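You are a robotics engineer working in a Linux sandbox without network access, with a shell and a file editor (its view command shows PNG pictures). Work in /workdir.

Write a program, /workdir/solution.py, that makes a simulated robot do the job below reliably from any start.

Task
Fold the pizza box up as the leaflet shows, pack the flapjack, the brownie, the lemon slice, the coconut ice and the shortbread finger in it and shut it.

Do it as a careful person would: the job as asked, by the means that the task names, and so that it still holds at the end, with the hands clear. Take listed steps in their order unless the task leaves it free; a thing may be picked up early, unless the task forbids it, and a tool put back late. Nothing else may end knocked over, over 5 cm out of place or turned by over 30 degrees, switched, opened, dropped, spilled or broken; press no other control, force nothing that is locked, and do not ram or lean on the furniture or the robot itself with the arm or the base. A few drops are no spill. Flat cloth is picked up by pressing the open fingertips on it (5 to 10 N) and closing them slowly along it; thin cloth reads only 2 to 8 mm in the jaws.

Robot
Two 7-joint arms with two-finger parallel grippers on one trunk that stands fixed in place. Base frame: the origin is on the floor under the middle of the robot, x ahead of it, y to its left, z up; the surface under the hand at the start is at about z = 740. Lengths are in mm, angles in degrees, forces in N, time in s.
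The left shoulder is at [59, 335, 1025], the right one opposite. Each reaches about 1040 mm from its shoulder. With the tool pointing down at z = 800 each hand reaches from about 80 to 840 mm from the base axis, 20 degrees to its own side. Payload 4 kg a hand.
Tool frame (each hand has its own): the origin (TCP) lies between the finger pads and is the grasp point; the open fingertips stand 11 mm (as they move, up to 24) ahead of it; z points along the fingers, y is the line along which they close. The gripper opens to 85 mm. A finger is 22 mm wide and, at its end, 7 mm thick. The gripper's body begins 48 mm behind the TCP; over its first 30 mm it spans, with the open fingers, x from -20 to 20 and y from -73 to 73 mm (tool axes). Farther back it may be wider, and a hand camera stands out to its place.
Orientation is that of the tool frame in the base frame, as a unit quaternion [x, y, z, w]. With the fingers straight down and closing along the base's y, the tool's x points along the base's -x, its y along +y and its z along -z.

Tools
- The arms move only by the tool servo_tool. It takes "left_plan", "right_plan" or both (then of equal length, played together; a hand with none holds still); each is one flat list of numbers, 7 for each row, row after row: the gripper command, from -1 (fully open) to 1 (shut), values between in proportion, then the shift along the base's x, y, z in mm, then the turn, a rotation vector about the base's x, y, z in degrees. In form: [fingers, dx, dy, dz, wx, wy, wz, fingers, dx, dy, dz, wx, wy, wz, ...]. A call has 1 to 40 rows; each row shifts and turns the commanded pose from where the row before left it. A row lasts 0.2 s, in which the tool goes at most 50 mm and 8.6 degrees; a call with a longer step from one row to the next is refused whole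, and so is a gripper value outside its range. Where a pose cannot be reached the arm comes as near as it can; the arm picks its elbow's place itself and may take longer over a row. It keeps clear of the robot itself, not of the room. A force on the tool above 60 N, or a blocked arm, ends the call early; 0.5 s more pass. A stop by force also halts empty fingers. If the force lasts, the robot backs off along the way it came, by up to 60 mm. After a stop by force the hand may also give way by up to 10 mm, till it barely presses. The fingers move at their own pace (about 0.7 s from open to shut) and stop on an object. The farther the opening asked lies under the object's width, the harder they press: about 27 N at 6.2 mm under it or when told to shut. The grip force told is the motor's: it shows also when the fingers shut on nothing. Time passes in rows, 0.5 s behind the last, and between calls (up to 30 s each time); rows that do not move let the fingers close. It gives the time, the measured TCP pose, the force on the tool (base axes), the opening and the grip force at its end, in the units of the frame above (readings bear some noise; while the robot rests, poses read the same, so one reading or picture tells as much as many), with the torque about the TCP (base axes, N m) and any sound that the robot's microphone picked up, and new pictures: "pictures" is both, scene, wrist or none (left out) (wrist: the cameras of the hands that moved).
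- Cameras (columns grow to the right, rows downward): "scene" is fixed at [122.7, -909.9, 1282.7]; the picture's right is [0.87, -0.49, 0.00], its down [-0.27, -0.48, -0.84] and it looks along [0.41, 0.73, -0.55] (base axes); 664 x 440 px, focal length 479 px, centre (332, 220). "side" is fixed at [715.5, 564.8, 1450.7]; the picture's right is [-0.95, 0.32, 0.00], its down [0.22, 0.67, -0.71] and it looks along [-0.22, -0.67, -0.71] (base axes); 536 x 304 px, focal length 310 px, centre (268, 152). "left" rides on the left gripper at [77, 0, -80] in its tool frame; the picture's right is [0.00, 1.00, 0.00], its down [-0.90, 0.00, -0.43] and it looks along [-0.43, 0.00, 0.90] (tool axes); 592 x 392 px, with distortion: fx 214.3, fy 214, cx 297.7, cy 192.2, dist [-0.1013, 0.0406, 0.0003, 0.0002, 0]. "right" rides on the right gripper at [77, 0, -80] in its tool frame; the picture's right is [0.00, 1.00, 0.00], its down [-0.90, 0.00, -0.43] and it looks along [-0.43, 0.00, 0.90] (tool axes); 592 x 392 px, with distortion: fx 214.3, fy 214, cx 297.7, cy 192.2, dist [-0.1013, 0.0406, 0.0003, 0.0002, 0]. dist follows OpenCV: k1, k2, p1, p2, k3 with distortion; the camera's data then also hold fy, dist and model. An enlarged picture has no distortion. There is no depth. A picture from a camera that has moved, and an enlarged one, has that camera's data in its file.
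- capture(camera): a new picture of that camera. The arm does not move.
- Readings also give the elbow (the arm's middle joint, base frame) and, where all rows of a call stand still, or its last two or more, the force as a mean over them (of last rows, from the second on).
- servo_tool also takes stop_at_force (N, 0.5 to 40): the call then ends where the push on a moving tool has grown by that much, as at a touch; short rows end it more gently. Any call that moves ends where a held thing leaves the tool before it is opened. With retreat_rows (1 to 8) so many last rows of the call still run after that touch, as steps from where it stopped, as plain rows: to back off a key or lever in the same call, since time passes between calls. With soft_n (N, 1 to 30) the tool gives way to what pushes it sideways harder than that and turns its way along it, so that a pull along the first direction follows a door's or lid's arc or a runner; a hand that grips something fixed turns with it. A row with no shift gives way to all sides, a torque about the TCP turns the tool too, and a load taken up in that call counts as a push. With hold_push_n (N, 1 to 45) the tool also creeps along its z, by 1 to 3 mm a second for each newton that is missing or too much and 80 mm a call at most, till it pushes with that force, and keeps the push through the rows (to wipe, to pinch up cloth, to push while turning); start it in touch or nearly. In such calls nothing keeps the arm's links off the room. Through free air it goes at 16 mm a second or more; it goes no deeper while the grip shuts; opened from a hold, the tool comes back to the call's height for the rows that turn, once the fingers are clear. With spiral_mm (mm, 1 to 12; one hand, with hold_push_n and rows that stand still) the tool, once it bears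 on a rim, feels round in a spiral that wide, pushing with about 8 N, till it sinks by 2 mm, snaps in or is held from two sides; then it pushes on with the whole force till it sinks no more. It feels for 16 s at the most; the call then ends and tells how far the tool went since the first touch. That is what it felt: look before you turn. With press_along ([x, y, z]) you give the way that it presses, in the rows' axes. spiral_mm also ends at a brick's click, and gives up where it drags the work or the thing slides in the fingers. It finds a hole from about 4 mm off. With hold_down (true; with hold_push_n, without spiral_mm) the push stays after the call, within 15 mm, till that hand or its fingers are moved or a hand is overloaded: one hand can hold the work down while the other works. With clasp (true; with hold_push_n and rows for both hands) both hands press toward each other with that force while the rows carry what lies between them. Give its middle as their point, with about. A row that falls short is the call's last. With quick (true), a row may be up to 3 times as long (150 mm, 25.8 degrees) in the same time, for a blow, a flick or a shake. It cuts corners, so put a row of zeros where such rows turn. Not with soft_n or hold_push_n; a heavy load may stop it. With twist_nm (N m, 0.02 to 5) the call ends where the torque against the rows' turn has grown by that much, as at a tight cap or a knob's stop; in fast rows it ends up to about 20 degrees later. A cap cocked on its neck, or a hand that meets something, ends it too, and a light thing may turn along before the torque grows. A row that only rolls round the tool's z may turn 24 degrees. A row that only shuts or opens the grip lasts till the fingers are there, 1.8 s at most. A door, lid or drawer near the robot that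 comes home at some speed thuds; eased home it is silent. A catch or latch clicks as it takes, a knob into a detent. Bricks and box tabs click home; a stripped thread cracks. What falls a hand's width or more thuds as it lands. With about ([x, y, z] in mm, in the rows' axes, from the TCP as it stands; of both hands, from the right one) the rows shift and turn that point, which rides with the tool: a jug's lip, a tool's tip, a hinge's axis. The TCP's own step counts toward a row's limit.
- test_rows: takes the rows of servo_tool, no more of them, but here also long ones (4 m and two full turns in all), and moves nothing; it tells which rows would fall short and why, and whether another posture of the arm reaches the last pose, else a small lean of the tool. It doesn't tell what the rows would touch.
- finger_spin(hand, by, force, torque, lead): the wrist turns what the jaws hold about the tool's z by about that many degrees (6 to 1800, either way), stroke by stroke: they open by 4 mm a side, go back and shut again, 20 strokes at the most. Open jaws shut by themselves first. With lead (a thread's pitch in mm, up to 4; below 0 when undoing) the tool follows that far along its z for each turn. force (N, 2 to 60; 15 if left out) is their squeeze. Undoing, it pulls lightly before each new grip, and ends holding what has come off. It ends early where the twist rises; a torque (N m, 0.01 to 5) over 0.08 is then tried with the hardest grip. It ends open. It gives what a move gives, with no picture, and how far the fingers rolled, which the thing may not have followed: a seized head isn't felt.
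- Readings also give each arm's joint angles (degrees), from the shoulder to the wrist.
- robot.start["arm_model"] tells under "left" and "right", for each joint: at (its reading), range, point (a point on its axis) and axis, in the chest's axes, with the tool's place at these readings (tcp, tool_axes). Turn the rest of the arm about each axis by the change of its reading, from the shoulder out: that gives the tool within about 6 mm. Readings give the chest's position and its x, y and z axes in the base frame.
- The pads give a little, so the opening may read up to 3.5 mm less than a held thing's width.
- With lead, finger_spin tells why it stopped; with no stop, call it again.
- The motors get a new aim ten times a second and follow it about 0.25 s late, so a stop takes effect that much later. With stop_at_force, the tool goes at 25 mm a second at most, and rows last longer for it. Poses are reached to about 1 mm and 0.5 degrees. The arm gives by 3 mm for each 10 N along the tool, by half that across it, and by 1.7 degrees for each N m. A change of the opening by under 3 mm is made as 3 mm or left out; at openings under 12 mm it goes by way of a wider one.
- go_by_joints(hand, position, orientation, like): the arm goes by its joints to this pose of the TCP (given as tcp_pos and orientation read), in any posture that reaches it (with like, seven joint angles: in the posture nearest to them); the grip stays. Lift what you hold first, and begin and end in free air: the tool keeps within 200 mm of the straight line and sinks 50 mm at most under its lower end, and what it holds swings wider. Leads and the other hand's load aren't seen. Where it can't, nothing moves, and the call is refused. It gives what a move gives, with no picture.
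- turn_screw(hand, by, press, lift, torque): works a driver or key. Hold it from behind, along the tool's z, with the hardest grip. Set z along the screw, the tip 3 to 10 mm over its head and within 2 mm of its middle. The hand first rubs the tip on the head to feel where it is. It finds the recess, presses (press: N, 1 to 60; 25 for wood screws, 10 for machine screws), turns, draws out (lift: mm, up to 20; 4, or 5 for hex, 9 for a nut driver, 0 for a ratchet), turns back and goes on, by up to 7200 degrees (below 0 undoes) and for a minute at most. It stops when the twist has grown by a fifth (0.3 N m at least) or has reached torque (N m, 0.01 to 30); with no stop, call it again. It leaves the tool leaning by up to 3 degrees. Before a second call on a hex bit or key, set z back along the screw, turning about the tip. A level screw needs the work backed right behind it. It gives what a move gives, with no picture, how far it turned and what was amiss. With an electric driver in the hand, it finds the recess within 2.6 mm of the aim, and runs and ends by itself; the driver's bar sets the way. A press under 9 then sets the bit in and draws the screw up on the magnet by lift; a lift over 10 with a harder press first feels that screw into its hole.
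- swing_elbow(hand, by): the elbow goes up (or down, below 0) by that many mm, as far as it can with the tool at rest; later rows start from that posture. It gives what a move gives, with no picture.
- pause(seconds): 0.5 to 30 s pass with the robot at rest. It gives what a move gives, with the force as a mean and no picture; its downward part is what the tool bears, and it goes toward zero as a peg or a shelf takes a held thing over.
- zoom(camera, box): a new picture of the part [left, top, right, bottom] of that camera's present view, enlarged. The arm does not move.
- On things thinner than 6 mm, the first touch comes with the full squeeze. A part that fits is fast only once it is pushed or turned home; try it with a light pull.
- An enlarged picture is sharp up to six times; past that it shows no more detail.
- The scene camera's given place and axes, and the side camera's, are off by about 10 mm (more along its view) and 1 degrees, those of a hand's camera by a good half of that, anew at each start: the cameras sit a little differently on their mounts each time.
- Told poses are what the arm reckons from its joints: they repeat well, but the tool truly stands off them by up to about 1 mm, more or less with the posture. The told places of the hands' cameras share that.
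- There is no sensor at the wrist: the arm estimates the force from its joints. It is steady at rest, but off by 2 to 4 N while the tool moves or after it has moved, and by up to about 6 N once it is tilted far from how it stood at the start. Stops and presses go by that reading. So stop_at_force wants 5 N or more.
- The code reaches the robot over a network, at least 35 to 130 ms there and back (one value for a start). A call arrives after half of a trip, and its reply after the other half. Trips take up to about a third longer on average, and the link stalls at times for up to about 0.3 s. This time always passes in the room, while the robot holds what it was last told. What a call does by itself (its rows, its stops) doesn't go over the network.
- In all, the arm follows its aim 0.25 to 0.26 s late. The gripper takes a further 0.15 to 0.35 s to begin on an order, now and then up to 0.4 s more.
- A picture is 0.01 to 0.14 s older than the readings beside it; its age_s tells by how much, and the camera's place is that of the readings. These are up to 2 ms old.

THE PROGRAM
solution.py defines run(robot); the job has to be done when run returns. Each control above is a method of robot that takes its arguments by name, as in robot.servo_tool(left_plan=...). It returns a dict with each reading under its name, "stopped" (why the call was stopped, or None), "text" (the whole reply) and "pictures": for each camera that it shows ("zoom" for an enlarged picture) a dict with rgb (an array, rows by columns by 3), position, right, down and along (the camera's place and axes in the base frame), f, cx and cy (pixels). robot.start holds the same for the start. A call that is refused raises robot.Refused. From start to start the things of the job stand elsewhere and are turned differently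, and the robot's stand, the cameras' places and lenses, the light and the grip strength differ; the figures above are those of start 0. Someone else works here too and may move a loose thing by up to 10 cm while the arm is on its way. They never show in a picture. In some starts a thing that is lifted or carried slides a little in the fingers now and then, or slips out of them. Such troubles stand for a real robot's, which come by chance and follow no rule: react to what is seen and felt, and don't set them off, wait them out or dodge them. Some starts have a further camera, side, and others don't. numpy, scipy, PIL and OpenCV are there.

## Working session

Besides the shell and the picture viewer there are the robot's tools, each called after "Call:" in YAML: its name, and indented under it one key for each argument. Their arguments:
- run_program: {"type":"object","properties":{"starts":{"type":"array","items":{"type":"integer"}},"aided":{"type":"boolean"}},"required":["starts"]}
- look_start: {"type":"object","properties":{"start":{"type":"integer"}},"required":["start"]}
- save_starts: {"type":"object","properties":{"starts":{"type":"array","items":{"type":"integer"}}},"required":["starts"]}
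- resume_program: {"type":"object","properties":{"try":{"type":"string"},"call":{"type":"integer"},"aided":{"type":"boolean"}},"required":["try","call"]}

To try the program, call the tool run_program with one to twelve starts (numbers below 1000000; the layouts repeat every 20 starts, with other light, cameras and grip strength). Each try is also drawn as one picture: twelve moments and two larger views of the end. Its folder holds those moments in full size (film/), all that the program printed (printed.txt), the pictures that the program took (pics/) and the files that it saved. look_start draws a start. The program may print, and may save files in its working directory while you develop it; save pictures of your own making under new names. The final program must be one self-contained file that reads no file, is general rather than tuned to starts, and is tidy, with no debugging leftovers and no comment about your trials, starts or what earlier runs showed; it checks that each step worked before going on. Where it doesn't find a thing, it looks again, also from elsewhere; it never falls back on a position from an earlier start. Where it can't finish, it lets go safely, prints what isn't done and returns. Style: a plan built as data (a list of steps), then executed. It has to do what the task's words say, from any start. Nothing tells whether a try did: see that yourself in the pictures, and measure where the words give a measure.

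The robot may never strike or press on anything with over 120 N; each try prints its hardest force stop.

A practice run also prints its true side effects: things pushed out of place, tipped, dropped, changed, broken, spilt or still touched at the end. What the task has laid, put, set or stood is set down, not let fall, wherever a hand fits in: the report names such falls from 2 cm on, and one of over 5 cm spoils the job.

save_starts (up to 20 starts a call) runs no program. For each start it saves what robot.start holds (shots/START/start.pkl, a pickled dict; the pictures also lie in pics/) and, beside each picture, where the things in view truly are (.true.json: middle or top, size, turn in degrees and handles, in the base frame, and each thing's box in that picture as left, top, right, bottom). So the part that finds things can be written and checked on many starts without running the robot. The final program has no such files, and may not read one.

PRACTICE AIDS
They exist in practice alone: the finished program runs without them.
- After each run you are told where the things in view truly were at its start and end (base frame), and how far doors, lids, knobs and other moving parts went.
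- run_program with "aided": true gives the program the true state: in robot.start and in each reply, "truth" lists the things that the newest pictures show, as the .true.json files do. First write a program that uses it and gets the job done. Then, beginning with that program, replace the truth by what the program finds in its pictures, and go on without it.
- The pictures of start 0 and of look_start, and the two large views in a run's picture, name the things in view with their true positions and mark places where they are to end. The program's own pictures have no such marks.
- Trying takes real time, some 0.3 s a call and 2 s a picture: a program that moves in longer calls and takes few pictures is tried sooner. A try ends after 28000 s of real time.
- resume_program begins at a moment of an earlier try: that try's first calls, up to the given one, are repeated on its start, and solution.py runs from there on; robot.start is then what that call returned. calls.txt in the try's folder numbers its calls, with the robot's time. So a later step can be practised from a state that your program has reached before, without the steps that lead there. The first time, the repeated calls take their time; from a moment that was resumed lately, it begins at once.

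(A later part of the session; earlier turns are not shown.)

```bash
cd /workdir && cat src/c_sight.py src/e_job.py
```

```text
# ---------------------------------------------------------------------------------------------
# Seeing. A colour is (log red/green, log green/blue, log brightness), less that of the table top.
# ---------------------------------------------------------------------------------------------

GREY = vec(0.14, -0.12)  # the tint of the robot, and of anything else without a colour
MOUNT_DOUBTS = (0.7, 0.7, 0.7, 6, 6, 6)  # of a camera's turn and shift on its mount
FINGERS_DOWN = 0.22  # the tangent under a camera's axis from which on the open fingers are in its way


def sample(image, pixels):
    """An image's values at these pixels; zero outside of it."""
    flat = pixels.reshape(-1, 2).astype(np.float32)
    values = cv2.remap(image, np.resize(flat, (len(flat) // 1024 + 1, 1024, 2)), None, cv2.INTER_LINEAR)
    return values.reshape(-1, *image.shape[2:])[:len(flat)].reshape(*pixels.shape[:-1], *image.shape[2:])


def colour_of(rgb):
    red, green, blue = np.moveaxis(np.log(rgb), -1, 0)
    return np.stack([red - green, green - blue, (red + green + blue) / 3], -1)


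def ramp(values, low, high):
    return np.clip((values - low) / (high - low), 0, 1)


def climb(score, start, spans, rounds=3, count=11):
    """The values round `start` that score best, by ever finer grids."""
    best, spans = vec(*start), vec(*spans)
    grid = np.array(list(itertools.product(np.linspace(-1, 1, count), repeat=len(best))))
    for _ in range(rounds):
        tried = best + grid * spans
        best, spans = tried[np.argmax(score(tried))], 0.25 * spans
    return best


def placed(points, poses):
    """Points of a thing's own frame in the base frame, for each of its poses (x, y, yaw)."""
    x, y, yaw = poses.T[..., None]
    ahead, aside, up = points.T
    return np.stack(np.broadcast_arrays(x + cos(yaw) * ahead - sin(yaw) * aside,
                                        y + sin(yaw) * ahead + cos(yaw) * aside, TABLE + up), -1)


class Eye:
    """A hand's camera, with how it truly sits on its mount and how the table looks to it."""

    def __init__(self, robot, hand):
        self.robot, self.name = robot, hand.name
        self.mount, self.table = np.zeros(6), None

    def view(self):
        return View(self, self.robot.capture(camera=self.name)["pictures"][self.name])


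class View:
    """A picture without its distortion, with maps of where it shows card and what lies behind card."""

    def __init__(self, eye, picture):
        self.eye, self.position = eye, vec(*picture["position"])
        self.axes = np.column_stack([picture["right"], picture["down"], picture["along"]])
        self.lens = np.array([[picture["f"], 0, picture["cx"]], [0, picture.get("fy", picture["f"]), picture["cy"]], UP])
        rgb = cv2.undistort(picture["rgb"].astype(np.float32), self.lens, vec(*picture.get("dist", np.zeros(5))))
        colour = colour_of(cv2.GaussianBlur(rgb, (0, 0), 0.6) + 6)
        lit = ramp(np.exp(colour[..., 2]), 22, 36)
        if eye.table is None:
            greenness = lit * (colour[..., 1] - 2 * colour[..., 0])
            eye.table = np.median(colour[greenness > np.percentile(greenness, 96) - 0.1], axis=0)
        self.colour = colour - eye.table
        warm, yellow = np.moveaxis(self.colour[..., :2] - GREY, -1, 0)
        hue, vivid = np.degrees(np.arctan2(warm, yellow)), np.hypot(warm, yellow)
        self.table = lit * ramp(vivid, 0.06, 0.13) * ramp(hue, -110, -90) * ramp(hue, 6, -14)
        floor = lit * ramp(vivid, 0.11, 0.18) * ramp(hue, 40, 54) * ramp(hue, 110, 90)
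        card = lit * ramp(vivid, 0.11, 0.18) * ramp(hue, -14, 6) * ramp(hue, 54, 40)
        self.card = (card - self.table - floor).astype(np.float32)

    def local(self, points):
        rotation, shift = np.split(self.eye.mount, 2)
        return ((points - self.position) @ self.axes - shift) @ turn(rotation)

    def project(self, points):
        local = self.local(points)
        return (local[..., :2] / np.maximum(local[..., 2:], 1)) @ self.lens[:2, :2] + self.lens[:2, 2]

    def shows(self, points, radius):
        """Whether all within `radius` of each of these points is in the picture and clear of the fingers."""
        local = self.local(points)
        depth = np.maximum(local[..., 2:], 1)
        lowest = -self.lens[:2, 2] / self.lens[0, 0]
        highest = vec(-lowest[0], FINGERS_DOWN)
        return np.all((local[..., :2] - radius > lowest * depth) & (local[..., :2] + radius < highest * depth), axis=-1)

    def hulls(self, solids):
        """For each convex solid in front of the camera, its corners' numbers and pixels round its outline."""
        corners = np.concatenate(solids)
        pixels, depths = self.project(corners).astype(np.float32), self.local(corners)[:, 2]
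        for numbers in np.split(np.arange(len(corners)), np.cumsum([len(solid) for solid in solids])[:-1]):
            if depths[numbers].min() > 15:
                ring = numbers[cv2.convexHull(pixels[numbers], returnPoints=False).ravel()]
                yield ring, pixels[ring]

    def coverage(self, solids):
        """How much more card than background these solids cover, in pixels."""
        mask = np.zeros(self.card.shape, np.uint8)
        for _, hull in self.hulls(solids):
            cv2.fillConvexPoly(mask, np.round(16 * hull).astype(np.int32), 1, shift=4)
        return float(self.card[mask > 0].sum())

    def outline(self, solids):
        """Points along the solids' joint outline, as blends of their corners, and its outward normals."""
        corners, hulls = np.concatenate(solids), list(self.hulls(solids))
        blends, normals = [np.zeros((0, len(corners)))], [np.zeros((0, 2))]
        for ring, hull in hulls:
            for first, second, (right, down) in zip(ring, np.roll(ring, -1), np.roll(hull, -1, 0) - hull):
                count = int(np.linalg.norm(corners[second] - corners[first]) / 5)
                blend = np.zeros((count, len(corners)))
                blend[:, second] = (np.arange(count) + 0.5) / max(count, 1)
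                blend[:, first] = 1 - blend[:, second]
                blends.append(blend)
                normals.append(np.tile(unit([down, -right]), (count, 1)))
        blends, normals = np.concatenate(blends), np.concatenate(normals)
        pixels = self.project(blends @ corners)
        free = np.all((pixels > 4) & (pixels < vec(*self.card.shape[::-1]) - 5), axis=1)
        for (_, hull), beyond in itertools.product(hulls, (0.2, 3)):
            sides, offsets = np.roll(hull, -1, 0) - hull, (pixels + beyond * normals)[:, None] - hull
            free &= np.any(sides[:, 0] * offsets[..., 1] < sides[:, 1] * offsets[..., 0], axis=1)
        return blends[free], normals[free]

    def rim(self, pixels, normals, reach):
        """How far out along each normal the card ends, and how clearly."""
        offsets = np.arange(-reach - 2.25, reach + 2.5, 0.5)
        profiles = sample(self.card, pixels[:, None] + offsets[:, None] * normals[:, None])
        sums = np.pad(np.cumsum(profiles, axis=1), ((0, 0), (1, 0)))
        falls = (2 * sums[:, 5:-5] - sums[:, :-10] - sums[:, 10:]) / 10
        middles = offsets[4:-5] + 0.25
        best = np.argmax(falls - 0.15 * (middles / reach) ** 2, axis=1)
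        near = np.maximum(falls - 0.6 * falls[np.arange(len(best)), best, None], 1e-6)
        near *= np.abs(middles - middles[best, None]) < 2.1
        return near @ middles / near.sum(axis=1), ramp(falls[np.arange(len(best)), best], 0.45, 0.7)


def fit_box(box, views, eyes=(), reaches=(9, 6, 4, 3, 3)):
    """Adjust the box's place and angles, and these eyes' mounts, till its outline lies on that of the card.

    Returns how many points of the outline then do, and what share they are of those that tell."""
    names = [name for name in PANELS if box.doubts[name]]
    doubts = vec(30, 30, 10, *(box.doubts[name] for name in names), *MOUNT_DOUBTS * len(eyes))
    first = values = vec(box.x, box.y, box.yaw, *(box.angles[name] for name in names), *np.zeros(6 * len(eyes)))

    def adopt(values):
        box.x, box.y, box.yaw = values[:3]
        box.angles.update(zip(names, values[3:]))
        for eye, mount in zip(eyes, values[3 + len(names):].reshape(-1, 6)):
            eye.mount = mount
        return box.solids()

    for reach in reaches:
        solids = adopt(values)
        outlines = [view.outline(solids) for view in views]

        def pixels(solids):
            return [view.project(blends @ np.concatenate(solids)) for view, (blends, _) in zip(views, outlines)]

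        before, normals = pixels(solids), [normals for _, normals in outlines]
        errors, clear = np.hstack([view.rim(*where, reach) for view, *where in zip(views, before, normals)])
        slopes = np.array([np.sum((np.vstack(pixels(adopt(values + 0.1 * nudge))) - np.vstack(before))
                                  * np.vstack(normals), axis=1) / 0.1 for nudge in np.eye(len(values))])
        step = np.zeros(len(values))
        for _ in range(4):
            weighted = slopes * 0.25 * clear / (1 + ((errors - step @ slopes) / (reach / 3)) ** 2)
            step = np.linalg.solve(weighted @ slopes.T + np.diag(doubts ** -2.0),
                                   weighted @ errors + (first - values) / doubts ** 2)
        values = values + step
    adopt(values)
    on_rim = float(clear @ (np.abs(errors) < 1.6))
    astray = sum(np.sum((sample(view.card, where + 3 * out) > 0.5) | (sample(view.card, where - 3 * out) < -0.5))
                 for view, where, out in zip(views, before, normals))
    return on_rim, on_rim / max(on_rim + astray, 1)


def search_box(box, views, span, swing):
    """Move the box, by up to `span` and `swing`, to where it covers card and has none round it."""
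    grid = np.mgrid[-300:301:20, -300:441:20, :1].reshape(3, -1).T @ spin(17)  # askew to the card's edges
    on_card = [point @ axes.T + origin for name, (axes, origin) in box.frames().items() for point in grid
               if cv2.pointPolygonTest(np.float32(PANELS[name].outline), point[:2].tolist(), False) >= 0]
    around = placed(grid, np.array([[box.x, box.y, box.yaw]]))[0]
    around = around[np.abs(box.gaps(around) - 25) < 20]
    points = (np.vstack([on_card, around]) - box.point(0, 0, 0)) @ spin(box.yaw)
    signs = np.where(np.arange(len(points)) < len(on_card), 1, -1)

    def score(poses):
        return sum(sample(view.card, view.project(placed(points, poses))) @ signs for view in views)

    box.x, box.y, box.yaw = climb(score, (box.x, box.y, box.yaw), (span, span, swing), count=13)


def scan_creases(box, views):
    """Give each crease that is in doubt the angle at which its panels best cover the card."""
    for name in PANELS:
        if box.doubts[name] >= 10:
            expected = box.angles[name]
            angles = np.arange(-12, 125, 2 if name in ("base", "back wall", "lid") else 4)
            scores = [sum(view.coverage(replace(box, angles={**box.angles, name: angle}).solids()) for view in views)
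                      for angle in angles]
            box.angles[name] = float(angles[np.argmax(scores - 25 * np.log1p(((angles - expected) / box.doubts[name]) ** 2))])


def locate_box(box, views):
    """Update the box from these views. Tells whether it was seen; if not, it stays as it was."""
    fits = []
    for span, swing, doubt in ((0, 0, 1.5), (40, 8, 1.5), (130, 35, 1.5), (0, 0, 10)):
        doubts = {name: max(known, doubt * (name != "base")) for name, known in box.doubts.items()}
        trial = replace(box, angles=dict(box.angles), doubts=doubts)
        if span:
            search_box(trial, views, span, swing)
        scan_creases(trial, views)
        fits.append((*fit_box(trial, views), trial))
        if fits[-1][0] > 40 and fits[-1][1] > 0.85:
            break
    count, share, best = max(fits, key=lambda fit: fit[0] * fit[1])
    if count < 40 or share < 0.7:
        return False
    box.x, box.y, box.yaw, box.angles = best.x, best.y, best.yaw, best.angles
    box.doubts = {name: min(doubt, 4) for name, doubt in box.doubts.items()}
    return True


def locate_edge(views, y):
    """The table's near edge, as seen beside this y."""
    along = y + np.arange(-350, 351, 10.0)
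    tops = [view.table * ramp(view.colour[..., 2], -0.9, -0.4) for view in views]

    def score(lines):
        total = 0
        for inset in (-30, -12, -4, -1.5, 1.5, 4, 12, 30):
            x = lines[:, :1] + lines[:, 1:] * (along - y) + inset
            points = np.stack(np.broadcast_arrays(x, along, TABLE), -1)
            total += np.sign(inset) * sum(sample(top, view.project(points)).sum(axis=1) for view, top in zip(views, tops))
        return total

    x, slope = climb(score, (290, 0), (140, 0.15), rounds=4)
    if score(np.array([[x, slope]]))[0] < 60:
        raise Failed("the table's edge is not to be seen")
    return Edge(x - slope * y, slope)


COLOURS = {"flapjack": (0.36, 0.44, 0.1), "brownie": (0.54, 0.16, -0.95), "lemon slice": (0.18, 0.29, 0.33),
           "coconut ice": (0.42, -0.21, 0.25), "shortbread finger": (0.2, 0.12, 0.29)}
WORST_MISFIT = 2.6


def difference(first, second):
    return np.linalg.norm((first - second) * (1, 1, 0.3), axis=-1)


def sharpness(views, size, z, poses):
    """How clearly all four sides of a block of this size show, for each of these poses."""
    points = []
    for axis, sign, level, inward, index in itertools.product((0, 1), (1, -1), (0, size[2]), (1, -1), range(6)):
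        point = vec(0, 0, z - TABLE + level)
        point[axis] = sign * (size[axis] / 2 - inward * (2, 4.5)[index % 2])
        point[1 - axis] = (index - 2.5) * 0.15 * size[1 - axis]
        points.append(point)
    points, totals = placed(np.array(points), poses), []
    sides = points.reshape(len(poses), 4, -1, 3).mean(axis=2)
    outwards = sides - sides.mean(axis=1, keepdims=True)
    for view in views:
        colours = sample(view.colour, view.project(points)).reshape(-1, 4, 2, 2, 6, 3).mean(axis=4)
        foot, top = np.moveaxis(difference(colours[:, :, :, 0], colours[:, :, :, 1]), -1, 0)
        facing = np.sum(outwards * (view.position - sides), axis=-1) > 0
        totals.append(np.prod(np.maximum(foot * facing, top) + 0.01, axis=1) ** 0.25)
    return np.mean(totals, axis=0)


def discolouring(cake, views):
    """How far a cake's top is from its proper colour, allowing for glare and for too much light."""
    spots = np.mgrid[-3:4, -3:4, 10:11].reshape(3, -1).T * cake.size / 10 + (0, 0, cake.z - TABLE)
    spots, misses = placed(spots, np.array([[cake.x, cake.y, cake.yaw]]))[0], []
    glares = vec(0, 15, 40, 90, 150)
    for view in views:
        seen = sample(view.colour, view.project(spots)).mean(axis=0)
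        warm, yellow, bright = COLOURS[cake.name] + view.eye.table
        rgb = np.exp(vec(warm, 0, -yellow) + bright - (warm - yellow) / 3)
        proper = colour_of(np.minimum(vec(0.8, 1, 1.2)[:, None, None] * rgb + glares[:, None], 260)) - view.eye.table
        misses.append(np.min(difference(seen, proper) + np.sqrt(glares) / 80))
    return np.mean(sorted(misses)[:2])


def fit_cake(cake, views, span, swing):
    """The cake, moved by up to `span` and `swing` to where its sides show best, and how badly it fits there."""
    def score(poses):
        return sharpness(views, cake.size, cake.z, poses)

    x, y, yaw = pose = climb(score, (cake.x, cake.y, cake.yaw), (span, span, swing))
    cake = replace(cake, x=x, y=y, yaw=yaw)
    return cake, 4 * discolouring(cake, views) - np.log(score(pose[None])[0])


def standing_out(views, spots):
    """How much the colour at each of these spots differs from that of the table or card all round it."""
    pattern = [(radius * cos(angle), radius * sin(angle), 15) for radius in (6, 42) for angle in range(0, 360, 30)]
    points, scores, count = placed(np.array(pattern), spots.reshape(-1, 3)), 0, 0
    for view in views:
        pixels, shown = view.project(points), view.shows(points.mean(axis=1), 35)
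        colours = sample(view.colour, pixels)
        contrast = np.sort(difference(colours[:, 12:], colours[:, :12].mean(axis=1, keepdims=True)))[:, 2]
        plain = ramp(sample(view.table + np.maximum(view.card, 0), pixels[:, 12:]).mean(axis=1), 0.45, 0.7)
        scores, count = scores + shown * plain * np.minimum(contrast, 0.25), count + shown
    return cv2.GaussianBlur((scores / np.maximum(count, 2)).reshape(spots.shape[:2]), (0, 0), 1.3)


def find_cakes(views, edge, known):
    """The cakes, other than the known ones, that show in two or more views, told apart by size and colour."""
    spots = np.moveaxis(np.mgrid[edge.x + 12:edge.x + 500:6, -420:400:6, :1][..., 0], 0, -1)
    scores, candidates, taken = standing_out(views, spots), [], list(known)
    kinds = [name for name in SIZES if all(cake.name != name for cake in known)]
    for _ in range(14):
        for cake in taken:
            scores[cake.covers(spots, 18)] = 0
        if scores.max() < 0.02:
            break
        x, y, _ = spot = spots.reshape(-1, 3)[np.argmax(scores)]
        scores[np.linalg.norm(spots - spot, axis=-1) < 15] = 0
        showing = [view for view in views if view.shows(vec(x, y, TABLE + 15), 35)]
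        if len(showing) > 1:
            fits = {name: fit_cake(Cake(name, SIZES[name], x, y, TABLE, 0), showing, 20, 90) for name in SIZES}
            best, _ = min(fits.values(), key=lambda fit: fit[1])
            if edge.inset(best.foot()) > 12 and not any(cake.covers(best.foot(), 8) for cake in taken):
                candidates.append([fits[name] for name in kinds])
                taken.append(best)
    misfits = np.array([[min(misfit, WORST_MISFIT) for _, misfit in fits] for fits in candidates])
    chosen = [candidates[spot][kind] for spot, kind in zip(*linear_sum_assignment(misfits.reshape(-1, len(kinds))))]
    return {cake.name: cake for cake, misfit in chosen if misfit < WORST_MISFIT}


# ---------------------------------------------------------------------------------------------
# The work place
# ---------------------------------------------------------------------------------------------

@dataclass(frozen=True)
class Hold:
    """One hand pressing on a point of the box. `tool` is as for `leaning`, in the box frame."""
    hand: str
    point: tuple
    tool: tuple
    width: float
    force: float

    def way_up(self, axes):
        """The way to come and go: along the fingers where they lean over the tray, else straight."""
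        return -axes[:, 2] / -axes[2, 2] if self.tool[1] < -0.8 else UP

    def pose(self, job, height):
        pose = job.box.tip(self.point, leaning(*self.tool), self.width)
        if self.width == 0:
            pose = job.hands[self.hand].within_reach(pose)
        return pose.shifted(tip_drop(pose.axes, self.width) * UP + height * self.way_up(pose.axes))


@dataclass(frozen=True)
class Site:
    """A place for the box. At a `yaw` of 180 its right side lies along the table's edge.

    Its middle is `inset` in from the edge, but `least_x` from the robot, and `room` from the cakes.
    The nearer the edge, the farther (by `spread`) it lies out past the right shoulder."""
    inset: float
    y: float
    least_x: float = 0
    spread: float = 0
    room: float = 15
    play: float = 5
    yaw: float = 180


class Job:
    """The two hands and what is known of the things on the table."""

    def __init__(self, robot):
        self.robot = robot
        self.hands = {name: Hand(robot, name) for name in SHOULDERS}
        self.left, self.right = self.hands["left"], self.hands["right"]
        self.eyes = {hand: Eye(robot, hand) for hand in self.hands.values()}
        self.box = self.goal = self.edge = self.hold = None
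        self.cakes, self.packed = {}, set()

    def travel(self, hand, pose, over_lid=True):
        """Go to a pose over the top of the box, or only of its tray."""
        hand.travel(pose, max(self.box.top() + 60, 115) if over_lid else 100)

    def lookout(self, hand, shift=(0, 0, 0)):
        """The pose from which a hand sees its half of the box."""
        if hand is self.left:
            point, lean = vec(17, -150, 250), -0.25
        else:
            point, lean = vec(17, 290 if self.hold is ON_LID else 170, 250), 0.25
        point[2] = max(point[2], self.box.top() + 50)
        return hand.within_reach(self.box.tip(point + shift, leaning(0, lean, 180), 85))

    def free_hands(self):
        return [hand for hand in self.hands.values() if not hand.holding]

    def views(self):
        return [self.eyes[hand].view() for hand in self.free_hands()]

    def glance(self):
        """Locate the box from where the free hands are. Tells whether it was seen."""
        return locate_box(self.box, self.views())

    def go_to(self, poses):
        """Take hands to their poses, first the one that makes room for the other."""
        for hand in sorted(poses, key=lambda hand: (hand.place[1] - poses[hand].place[1]) * SHOULDERS[hand.name][1]):
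            self.travel(hand, poses[hand])

    def look(self):
        """Locate the box from the lookouts, or failing that from around them."""
        for shift in ((0, 0, 0), (-40, 0, 40), (50, 0, 60)):
            self.go_to({hand: self.lookout(hand, shift) for hand in self.free_hands()})
            for hand in self.free_hands():
                hand.mend_posture()
            if self.glance():
                return
        raise Failed("the box is not to be seen")

    def has_moved(self):
        """Whether a quick look shows the box somewhere else. From close up, it may show too little to tell."""
        seen = replace(self.box)
        return locate_box(seen, self.views()) and not seen.is_at(self.box, 8)

    def approach(self, *holds):
        """Bring hands down to their holds, looking twice on the way whether the box is still there."""
        def poses(height):
            return {self.hands[hold.hand]: hold.pose(self, height) for hold in holds}

        for attempt in range(6):
            self.go_to(poses(85))
            if not self.glance() and attempt % 2 == 0:
                self.look()
            elif all(np.linalg.norm(hand.place - pose.place) < 10 for hand, pose in poses(85).items()):
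                move_hands({hand: [pose.slow(3)] for hand, pose in poses(22).items()})
                if not self.has_moved():
                    move_hands({hand: [pose.slow(3)] for hand, pose in poses(2).items()})
                    return
                self.look()
        raise Failed("the box does not stay in its place")

    def take_hold(self, hold):
        """Change to this hold on the box, or to none."""
        if self.hold and hold is not self.hold:
            self.release()
            self.look()
        if hold and hold is not self.hold:
            self.approach(hold)
            self.hold = hold
            self.hands[hold.hand].press(hold.force)
            if hold is ON_LID:
                self.box.rock("back wall", "base")
                self.look()

    def release(self):
        hand = self.hands[self.hold.hand]
        hand.let_go(70 * self.hold.way_up(hand.axes))
        if self.hold is ON_LID:
            self.box.rock("base", "back wall")
        self.hold = None

    def past_edge(self, y):
        """The x in the box frame at which a finger, at this y, hangs just clear of the table's edge."""
        return self.edge.inset(self.box.point(0, y, 0)) + 25

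    def box_at(self, site):
        """The box as it would stand at a site, or as near to the right of it as the cakes allow."""
        cakes = [cake.corners() for name, cake in self.cakes.items() if name not in self.packed]
        wanted = site.y + site.spread * (self.edge.x - 320)
        for y in np.arange(wanted, wanted - 150, -10):
            x = max(self.edge.x + self.edge.slope * y + site.inset, site.least_x)
            goal = replace(self.box, x=x, y=y, yaw=site.yaw - bearing((1, self.edge.slope)))
            on_the_way = [self.box.between(goal, share) for share in np.linspace(0.1, 1, 10)]
            if all(goal.gap(cake) >= site.room and box.gap(cake) >= min(12, self.box.gap(cake) - 1)
                   for cake in cakes for box in on_the_way):
                return goal
        raise Failed("the cakes leave no room for the box")

    def withdraw(self):
        """Let go of everything and lift the hands clear. A hand that the other one hinders gets a second turn."""
        for hand in 2 * sorted(self.hands.values(), key=lambda hand: hand.holding):
            try:
                if self.hold and self.hold.hand == hand.name:
                    self.release()
                hand.let_go()
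                hand.sync()
                if hand.place[2] < TABLE + 270:
                    hand.move(Pose(vec(*hand.place[:2], TABLE + 290)))
            except (Failed, self.robot.Refused) as trouble:
                print(f"The {hand.name} hand could not withdraw: {trouble}.")
```

```bash
cd /workdir && cat src/d_survey.py src/f_fold.py
```

```text
# ---------------------------------------------------------------------------------------------
# Finding things
# ---------------------------------------------------------------------------------------------

POSTURE = vec(-15, 28, -45, 85, 20, 75, 55)  # joint angles from which either arm reaches all over the box
CAKE_LOOKOUTS = ((130, 40, 360), (310, 100, 360), (220, 200, 270), (220, -20, 270), (170, -110, 360), (110, 140, 310))


def find_blank(job):
    """Bring both arms into their working posture, high over the table, and look for the blank."""
    lookouts = (job.right, vec(450, -330, 1030), 90), (job.left, vec(470, 60, 1030), 270)
    for shift in ((0, 0, 0), (-40, -60, 50), (40, 60, 50), (0, 30, 0)):
        if not all([hand.go_by_joints(place + shift, leaning(0, 0, azimuth), POSTURE)
                    for hand, place, azimuth in lookouts]):
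            continue
        views, job.box = job.views(), Box(460, -220, 175)
        search_box(job.box, views, 200, 50)
        if fit_box(replace(job.box), views, list(job.eyes.values()), (12, 9, 6, 4))[0] > 80:
            return True
    return False


def calibrate(job):
    """Work out from the flat blank, seen two ways round, how the cameras truly sit. Then find the table's edge."""
    box, views = job.box, []
    across = {hand: hand.within_reach(box.tip((0, y, 230), leaning(0, y / 1500, azimuth), 85))
              for hand, y, azimuth in ((job.left, -150, 90), (job.right, 170, 270))}
    for poses in (across, {hand: job.lookout(hand) for hand in across}):
        job.go_to(poses)
        views += job.views()
    search_box(box, views[2:], 130, 35)
    count, share = fit_box(box, views, list(job.eyes.values()), (12, 9, 9, 6, 4, 3, 3))
    job.edge = locate_edge(views, box.y)
    return bool(count > 400 and share > 0.92)


def count_cakes(job):
    """Look over the left part of the table, from ever more places, until all the loose cakes are found."""
    hand, views = job.left, []
    for inset, y, azimuth in CAKE_LOOKOUTS:
        job.travel(hand, hand.within_reach(Pose(vec(job.edge.x + inset, y, 1040), leaning(0, 0, azimuth), 85)))
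        views.append(job.eyes[hand].view())
        if len(views) > 3:
            loose = find_cakes(views, job.edge, [job.cakes[name] for name in job.packed])
            if len(loose) + len(job.packed) == len(SIZES):
                job.cakes.update(loose)
                return
    raise Failed("not all of the cakes are to be seen")


def spot_cake(job, name, play=12):
    """Find a cake near where it should be, from where the left hand is. Tells whether it was there."""
    cake = job.cakes[name]
    cake.z = TABLE + CARD * (job.box.gap([(cake.x, cake.y)]) < 0)
    seen, misfit = fit_cake(cake, [job.eyes[job.left].view()], 20, 20)
    if misfit > WORST_MISFIT:
        return False
    job.cakes[name] = seen
    return bool(np.hypot(seen.x - cake.x, seen.y - cake.y) < play and abs(wrap(seen.yaw - cake.yaw)) < 12)


# ---------------------------------------------------------------------------------------------
# Folding. A crease springs back to about half of its bend, and to a little more if it is held.
# ---------------------------------------------------------------------------------------------

WINGS_IN = 145  # the lid's angle to the table from which the sides hold its wings

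BY_RIGHT = Hold("right", (-10, 45, CARD), (0, 0.3, 270), 60, 32)
BY_LEFT = Hold("left", (0, -45, CARD), (0, -0.25, 90), 56, 32)
ON_FAR_CORNER = Hold("right", (-111, 130, CARD), (-0.1, 0, 180), 76, 32)
ON_LID = Hold("left", (-5, 215, CARD), (0, -0.9, 90), 36, 30)
ON_FRONT_WALL = Hold("left", (0, -97, 52), (0, -0.6, 90), 0, 12)
ROUND_FRONT_WALL = Hold("left", (0, -93, 34), (0, 0, 180), 40, 0)


@dataclass(frozen=True)
class Push:
    """The hand that pushes a flap up, the point of the crease where it does so, and how it leans."""
    hand: str
    crease: tuple
    length: float
    tool: tuple

    def axes(self, job, outward):
        """The tool's axes in the box frame, such that the hand can get to the flap's edge."""
        rim = vec(*self.crease, 0) + self.length * vec(*outward, 0)
        return spin(-job.box.yaw) @ job.hands[self.hand].within_reach(job.box.tip(rim, leaning(*self.tool))).axes


PUSHES = {
    "right side": Push("left", (SIDE_X, -55), WALL, (0.4, -0.3, 90)),
    "left side": Push("right", (-SIDE_X, 55), WALL, (-0.5, 0.2, 330)),
    "right lid wing": Push("right", (WING_X, 275), WING, (0.4, 0.5, 270)),
    "left lid wing": Push("right", (-WING_X, 270), WING, (-0.5, 0.2, 270)),
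    "lid flap": Push("right", (70, FLAP_Y), FLAP, (0, 0.6, 180)),
}


def over_edge(path, outward):
    """This path, which starts under an overhanging flap, with the way down past the flap's edge."""
    x, y, _ = path[0].tip()
    clearance = 17
    if x < PLATFORM[0] and y > PLATFORM[1]:
        path = [pose.shifted(pose.axes[:, 2] * min((TABLE - 12 - pose.tip()[2]) / pose.axes[2, 2], 0)) for pose in path]
        clearance = min(path[0].tip()[0] - NEAREST_TIP, clearance)
    beside = path[0].shifted(outward * clearance)
    return [beside.shifted(-30 * beside.axes[:, 2]), beside.slow(2), *path]


def drag(job, site):
    """Drag the open blank to a site, with one finger pressing on its base and one on its lid."""
    box = job.box
    goal = job.goal = job.box_at(site)
    if box.is_at(goal, site.play):
        return True
    on_lid = next((y for y in (270, 230, 190) if job.edge.inset(box.point(0, y, 0)) > 30), 150)
    job.approach(Hold("left", (0, -30, CARD), (0, -0.2, 180), 0, 10),
                 Hold("right", (0, on_lid, CARD), (0, 0.2, 180), 0, 10))
    pushing = dict(hold_push_n=10, hold_down=True, press_along=[0, 0, -1])
    move_hands({hand: [Pose(rows=4)] for hand in job.free_hands()}, **pushing)
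    # The fingers slip a little, and the arms' give is taken out by a last run along the edge.
    end = box.between(goal, 1.08)
    stages = [box.between(replace(end, y=end.y - 30), share) for share in np.linspace(0.25, 1, 4)] + [replace(end, y=end.y + 6)]
    paths = {}
    for hand in job.free_hands():
        hand.holding, tip = True, hand.place + tip_length(0) * hand.axes[:, 2]
        paths[hand] = [Pose(hand.place + stage.point(*box.local(tip)) - tip) for stage in stages]
    move_hands(paths, step=25, **pushing)
    for hand in paths:
        hand.let_go(70 * UP)
    box.x, box.y, box.yaw = goal.x, goal.y, goal.yaw
    job.look()
    return box.is_at(goal, 1.3 * site.play)


def slide(job, site):
    """Slide the locked tray to a site by its front wall."""
    box, hand = job.box, job.left
    goal = job.goal = job.box_at(site)
    if box.is_at(goal, site.play):
        return True
    job.approach(ROUND_FRONT_WALL)
    hand.grip(0, rows=5)
    grip = box.local(hand.place), spin(-box.yaw) @ hand.axes
    hand.move(Pose(goal.point(*grip[0]), spin(goal.yaw) @ grip[1]), step=25)
    hand.grip(ROUND_FRONT_WALL.width)
    hand.move(Pose(hand.place + 70 * UP))
    box.x, box.y, box.yaw = goal.x, goal.y, goal.yaw
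    job.look()
    return box.is_at(goal, 1.3 * site.play)


def break_far_creases(job):
    """Tip the blank up by its raised side, against its held far flaps, so that these come to stand off the table."""
    box, hand, tool = job.box, job.left, leaning(0, -0.3, 90)

    def jaws(tipped, width=0, out=0, rows=1):
        return box.tip((2 * SIDE_X * cos(tipped) - SIDE_X + out, -10, 24 + 2 * SIDE_X * sin(tipped)), tool, width, rows)

    job.travel(hand, jaws(0, 66, WALL / 2 * cos(box.angles["right side"])))
    hand.move(jaws(0, rows=6), Pose(rows=3))
    hand.move(*map(jaws, steps(0, 62, 6)), Pose(rows=10), *map(jaws, steps(62, 26, 6)))
    hand.move(jaws(24, 66, 8, rows=5), Pose(rows=2))
    hand.move(Pose(hand.place + box.vector(10, -20, 60)))
    job.release()
    box.expect("right side", box.angles["right side"], 15)
    box.expect("left side", 22, 10)
    box.expect("left lid wing", 20, 10)


def fold_flap(job, name, peak, seconds):
    """Get a finger behind a flap, push it over to `peak` and hold it there."""
    box, push = job.box, PUSHES[name]
    if name == "lid flap":
        push = replace(push, crease=(np.clip(job.past_edge(FLAP_Y + FLAP), 66, 78), FLAP_Y))
    hand, outward = job.hands[push.hand], PANELS[name].outward
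    tool = push.axes(job, outward)

    def swing(angles, bite):
        return box.swing((*push.crease, HINGE), outward, push.length, tool, angles, bite)

    rest = box.angles[name]
    over_the_edge = not name.startswith("left")
    start = max(rest - 20, -6 if over_the_edge else 22)
    path = swing(steps(start, peak), 0.4 * push.length if rest < 35 else 0.27 * push.length)
    path = path if over_the_edge else above_table(path)
    away = box.vector(*outward, 0)
    first, *way = over_edge(path, away) if over_the_edge and rest < 35 else [path[0].shifted(18 * away), *path]
    job.travel(hand, first)
    hand.move(*way, path[-1].shifted(-6 * UP if name.endswith("side") and peak > 140 else 0).slow(2))
    job.robot.pause(seconds=seconds)
    rest = max(rest, (0.5 if seconds < 5 else 0.59) * peak)
    back = swing(steps(peak, max(rest - 25, 50)), 0.27 * push.length)
    hand.move(*back, back[-1].shifted(15 * away + 60 * UP))
    box.expect(name, rest, 15)


def fold_ears(job, end, peak, seconds):
    """Sweep the two ears at one end of the sides inwards."""
    box = job.box
    hand, tool = (job.right, leaning(0, 0.3, 270)) if end == "back" else (job.left, leaning(0, -0.2, 120))
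    for side in ("left", "right"):
        name, stand = f"{side} {end} ear", box.angles[f"{side} side"]
        across, straight = vec(*PANELS[f"{side} side"].outward, 0), vec(*PANELS[name].outward, 0)
        inward = UP * cos(stand) - across * sin(stand)
        crease = SIDE_X * across + EAR_Y * straight + 22 * (across * cos(stand) + UP * sin(stand))
        again = box.angles[name] > 45
        path = []
        for angle in steps(55, peak, 14) if again else [-60, *steps(-30, peak, 14)]:
            point = crease + 40 * (straight * cos(angle) + inward * sin(angle))
            point += 11 * (straight * sin(angle) - inward * cos(angle))
            path.append(hand.within_reach(box.tip((*point[:2], 20 if again else 15), tool)))
        job.travel(hand, path[0])
        hand.move(*path, path[-1].slow(5 * seconds))
        hand.move(*path[:-7:-1], path[-6].shifted(70 * UP))
        box.expect(name, 0.58 * peak, 15)


def raise_front_wall(job):
    """Lift the front panels where they overhang the table, and push them over towards the base."""
    box, tool = job.box, leaning(0, -0.6, 180)
    lift = box.swing((job.past_edge(-190), -WALL_Y, HINGE), (0, -1), 101, tool, [-3, *steps(0, 56, 7)], 20)
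    push = [box.tip(point, tool, rows=2) for point in (
        (72, -130, 66), (71, -112, 80), (70, -98, 86), (70, -80, 84), (70, -66, 72), (70, -61, 60))]
    job.travel(job.left, lift[0].shifted(box.vector(0, -20, 0)))
    job.left.move(*lift, *push, push[-1].slow(2))
    job.left.move(push[4], push[3], box.tip((70, -110, 88), tool, rows=2), box.tip((70, -160, 85), tool, rows=2))
    box.expect("front wall", 45, 15)
    box.expect("wall top", 35, 25)
    box.expect("inner wall", 20, 20)


def roll_inner_wall(job):
    """Roll the inner wall down with open jaws astride the wall, then press its tabs into their slots.

    The outer finger props the front wall. The inner one stays close to the wall's top, so that the
    top crease bends first, and carries no load downwards while the tabs brush over the base."""
    box, hand = job.box, job.left

    def jaws(outer, inner, rows=3):
        outer, inner = vec(0, *outer), vec(0, *inner)
        _, ahead, up = inner - outer
        return box.tip((outer + inner) / 2, leaning(0, -up / ahead, 180), np.hypot(ahead, up), rows)

    if box.angles["front wall"] < 75:
        job.travel(hand, jaws((-190, 42), (-164, 73)))
        hand.move(jaws((-130, 42), (-104, 73)), jaws((-99, 40), (-73, 71)))
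        for height, inner in ((22, (-73, 52)), (22, (-67, 44)), (21, (-68, 36)), (20, (-72, 30)), (18, (-76, 26)),
                              (12, (-70, 18)), (8, (-63, 10)), (9, (-73, 10)), (10, (-81, 11))):
            hand.move(jaws((-99, height), inner))
    else:
        job.travel(hand, jaws((-110, 12), (-70, 12)))
    pinch, rocked = (replace(jaws((-98, 12 - rise), (-88.5, 12 + rise), 6), width=0) for rise in (0, 1))
    replies = [hand.move(pinch, Pose(rows=10))]
    if hand.read("width") > 14:  # the tabs have caught on the base
        replies.append(hand.move(rocked, Pose(rows=4), pinch, Pose(rows=10)))
    replies += [hand.move(Pose(width=40, rows=4)), hand.move(Pose(hand.place + 70 * UP))]
    tool = leaning(0, -0.2, 180)
    hand.move(box.tip((0, -93, 80), tool, rows=4), box.tip((0, -93, 56), tool, rows=2))
    replies.append(hand.press(18, rows=12))
    hand.let_go()
    locked = any("click" in reply["text"] for reply in replies)
    for name in ("front wall", "wall top", "inner wall", "left side", "right side", "left front ear", "right front ear"):
        box.expect(name, 90, 3 if locked else 15)
    return locked


def raise_back_wall(job):
    """Stand the back wall and the lid up by the wing that overhangs the table."""
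    box = job.box
    path = box.swing((105, WALL_Y, HINGE), (0, 1), 218, leaning(0, 0.6, 180), [-2, *steps(0, 98, 6)], 22)
    job.travel(job.right, path[0].shifted(box.vector(0, 25, 0)))
    job.right.move(*path, path[-1].slow(5))
    job.right.move(*path[:3:-1], path[4].shifted(box.vector(0, 50, 0)))
    box.expect("back wall", 25, 15)
    box.expect("lid", 3, 8)


def astride_wing(box, side, angle, lid_x, wing_x, depth, off=0):
    """Open jaws with one finger on the lid's back and one on a wing's, for the lid at `angle` to the table.

    The hand stays nearly upright, so the finger on the wing is farther up the lid than the other.
    From WINGS_IN on, that finger stands off and the hand only follows the lid."""
    def lid_axes(angle):
        return vec(0, cos(angle), sin(angle)), vec(0, sin(angle), -cos(angle))

    across, (along, back) = vec(*PANELS[f"{side} lid wing"].outward, 0), lid_axes(min(angle, WINGS_IN))
    wrist = unit(0.2 * across + vec(0, 0.1 if side == "left" else -0.15, 1))
    corners = 0, 0
    for _ in range(4):
        jaws = (wing_x - lid_x) * across - (depth + HINGE) * back + corners[0] - corners[1]
        skew = -(jaws @ wrist) / (along @ wrist)
        jaws += skew * along
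        camera = unit(np.cross(wrist, jaws))
        camera *= np.sign(camera @ (across + back))
        corners = [-11 * camera * np.clip(5 * camera @ face, -1, 1) for face in (back, across)]
    jaws += 28 * unit(jaws) * (angle > WINGS_IN)
    along, back = lid_axes(angle)
    on_lid = vec(0, WALL_Y, WALL + 2) + (142 - skew) * along + lid_x * across + (HINGE + off) * back
    tool = np.column_stack([camera, np.cross(-wrist, camera), -wrist])
    return box.tip(on_lid - corners[0] + jaws / 2, tool, np.linalg.norm(jaws), 2)


def shut_lid(job):
    """Swing the lid over, and squeeze its wings in while they enter. Their spring then holds it shut."""
    box, left, right, tool = job.box, job.left, job.right, leaning(0, 0.7, 180)
    lift = []
    for angle in steps(np.clip(box.angles["back wall"] + box.angles["lid"] - 18, 8, 104), 116, 6):
        wall = np.clip(angle - box.angles["lid"], 0, 90)
        crease = (-60, WALL_Y + WALL * cos(wall), HINGE + WALL * sin(wall))
        lift += above_table(box.swing(crease, (0, 1), FLAP_Y - LID_Y, tool, [angle], 25 if angle < 93 else 35))
    behind = lift[0].shifted(box.vector(0, 45, 0))
    job.travel(right, replace(behind, place=vec(*behind.place[:2], TABLE + 280)))
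    right.set_elbow(-55)  # out of the way of the left wrist
    job.travel(right, behind)
    box.expect("back wall", 45, 30)
    box.expect("lid", 35, 30)
    right.move(*lift, astride_wing(box, "left", 116, 68, 104, 12))
    left.let_go(box.vector(0, -20, 45))
    job.hold = None
    beside = astride_wing(box, "right", 116, 68, 104, 12, off=35)
    left.move(box.tip((120, -130, 150), leaning(0.2, -0.5, 60)), beside.shifted(box.vector(70, -30, 20)), beside,
              astride_wing(box, "right", 116, 68, 104, 12))
    angles = *steps(117, WINGS_IN, 6), 146, 146, 153, 160, 167, 174, 181.5, 181.5
    sweep = [(116, 66, 96, 18), (116, 63, 88, 21), *((angle, 60, 83, 22) for angle in angles)]
    move_hands({left: [astride_wing(box, "right", *stage) for stage in sweep],
                right: [astride_wing(box, "left", *stage) for stage in sweep]})
    move_hands({hand: [Pose(hand.place + 80 * UP)] for hand in (left, right)})
    job.robot.pause(seconds=3)
    box.expect("back wall", 90, 10)
    box.expect("lid", 90, 20)
    for name in ("left lid wing", "right lid wing", "lid flap"):
        box.expect(name, 90, 5)
```

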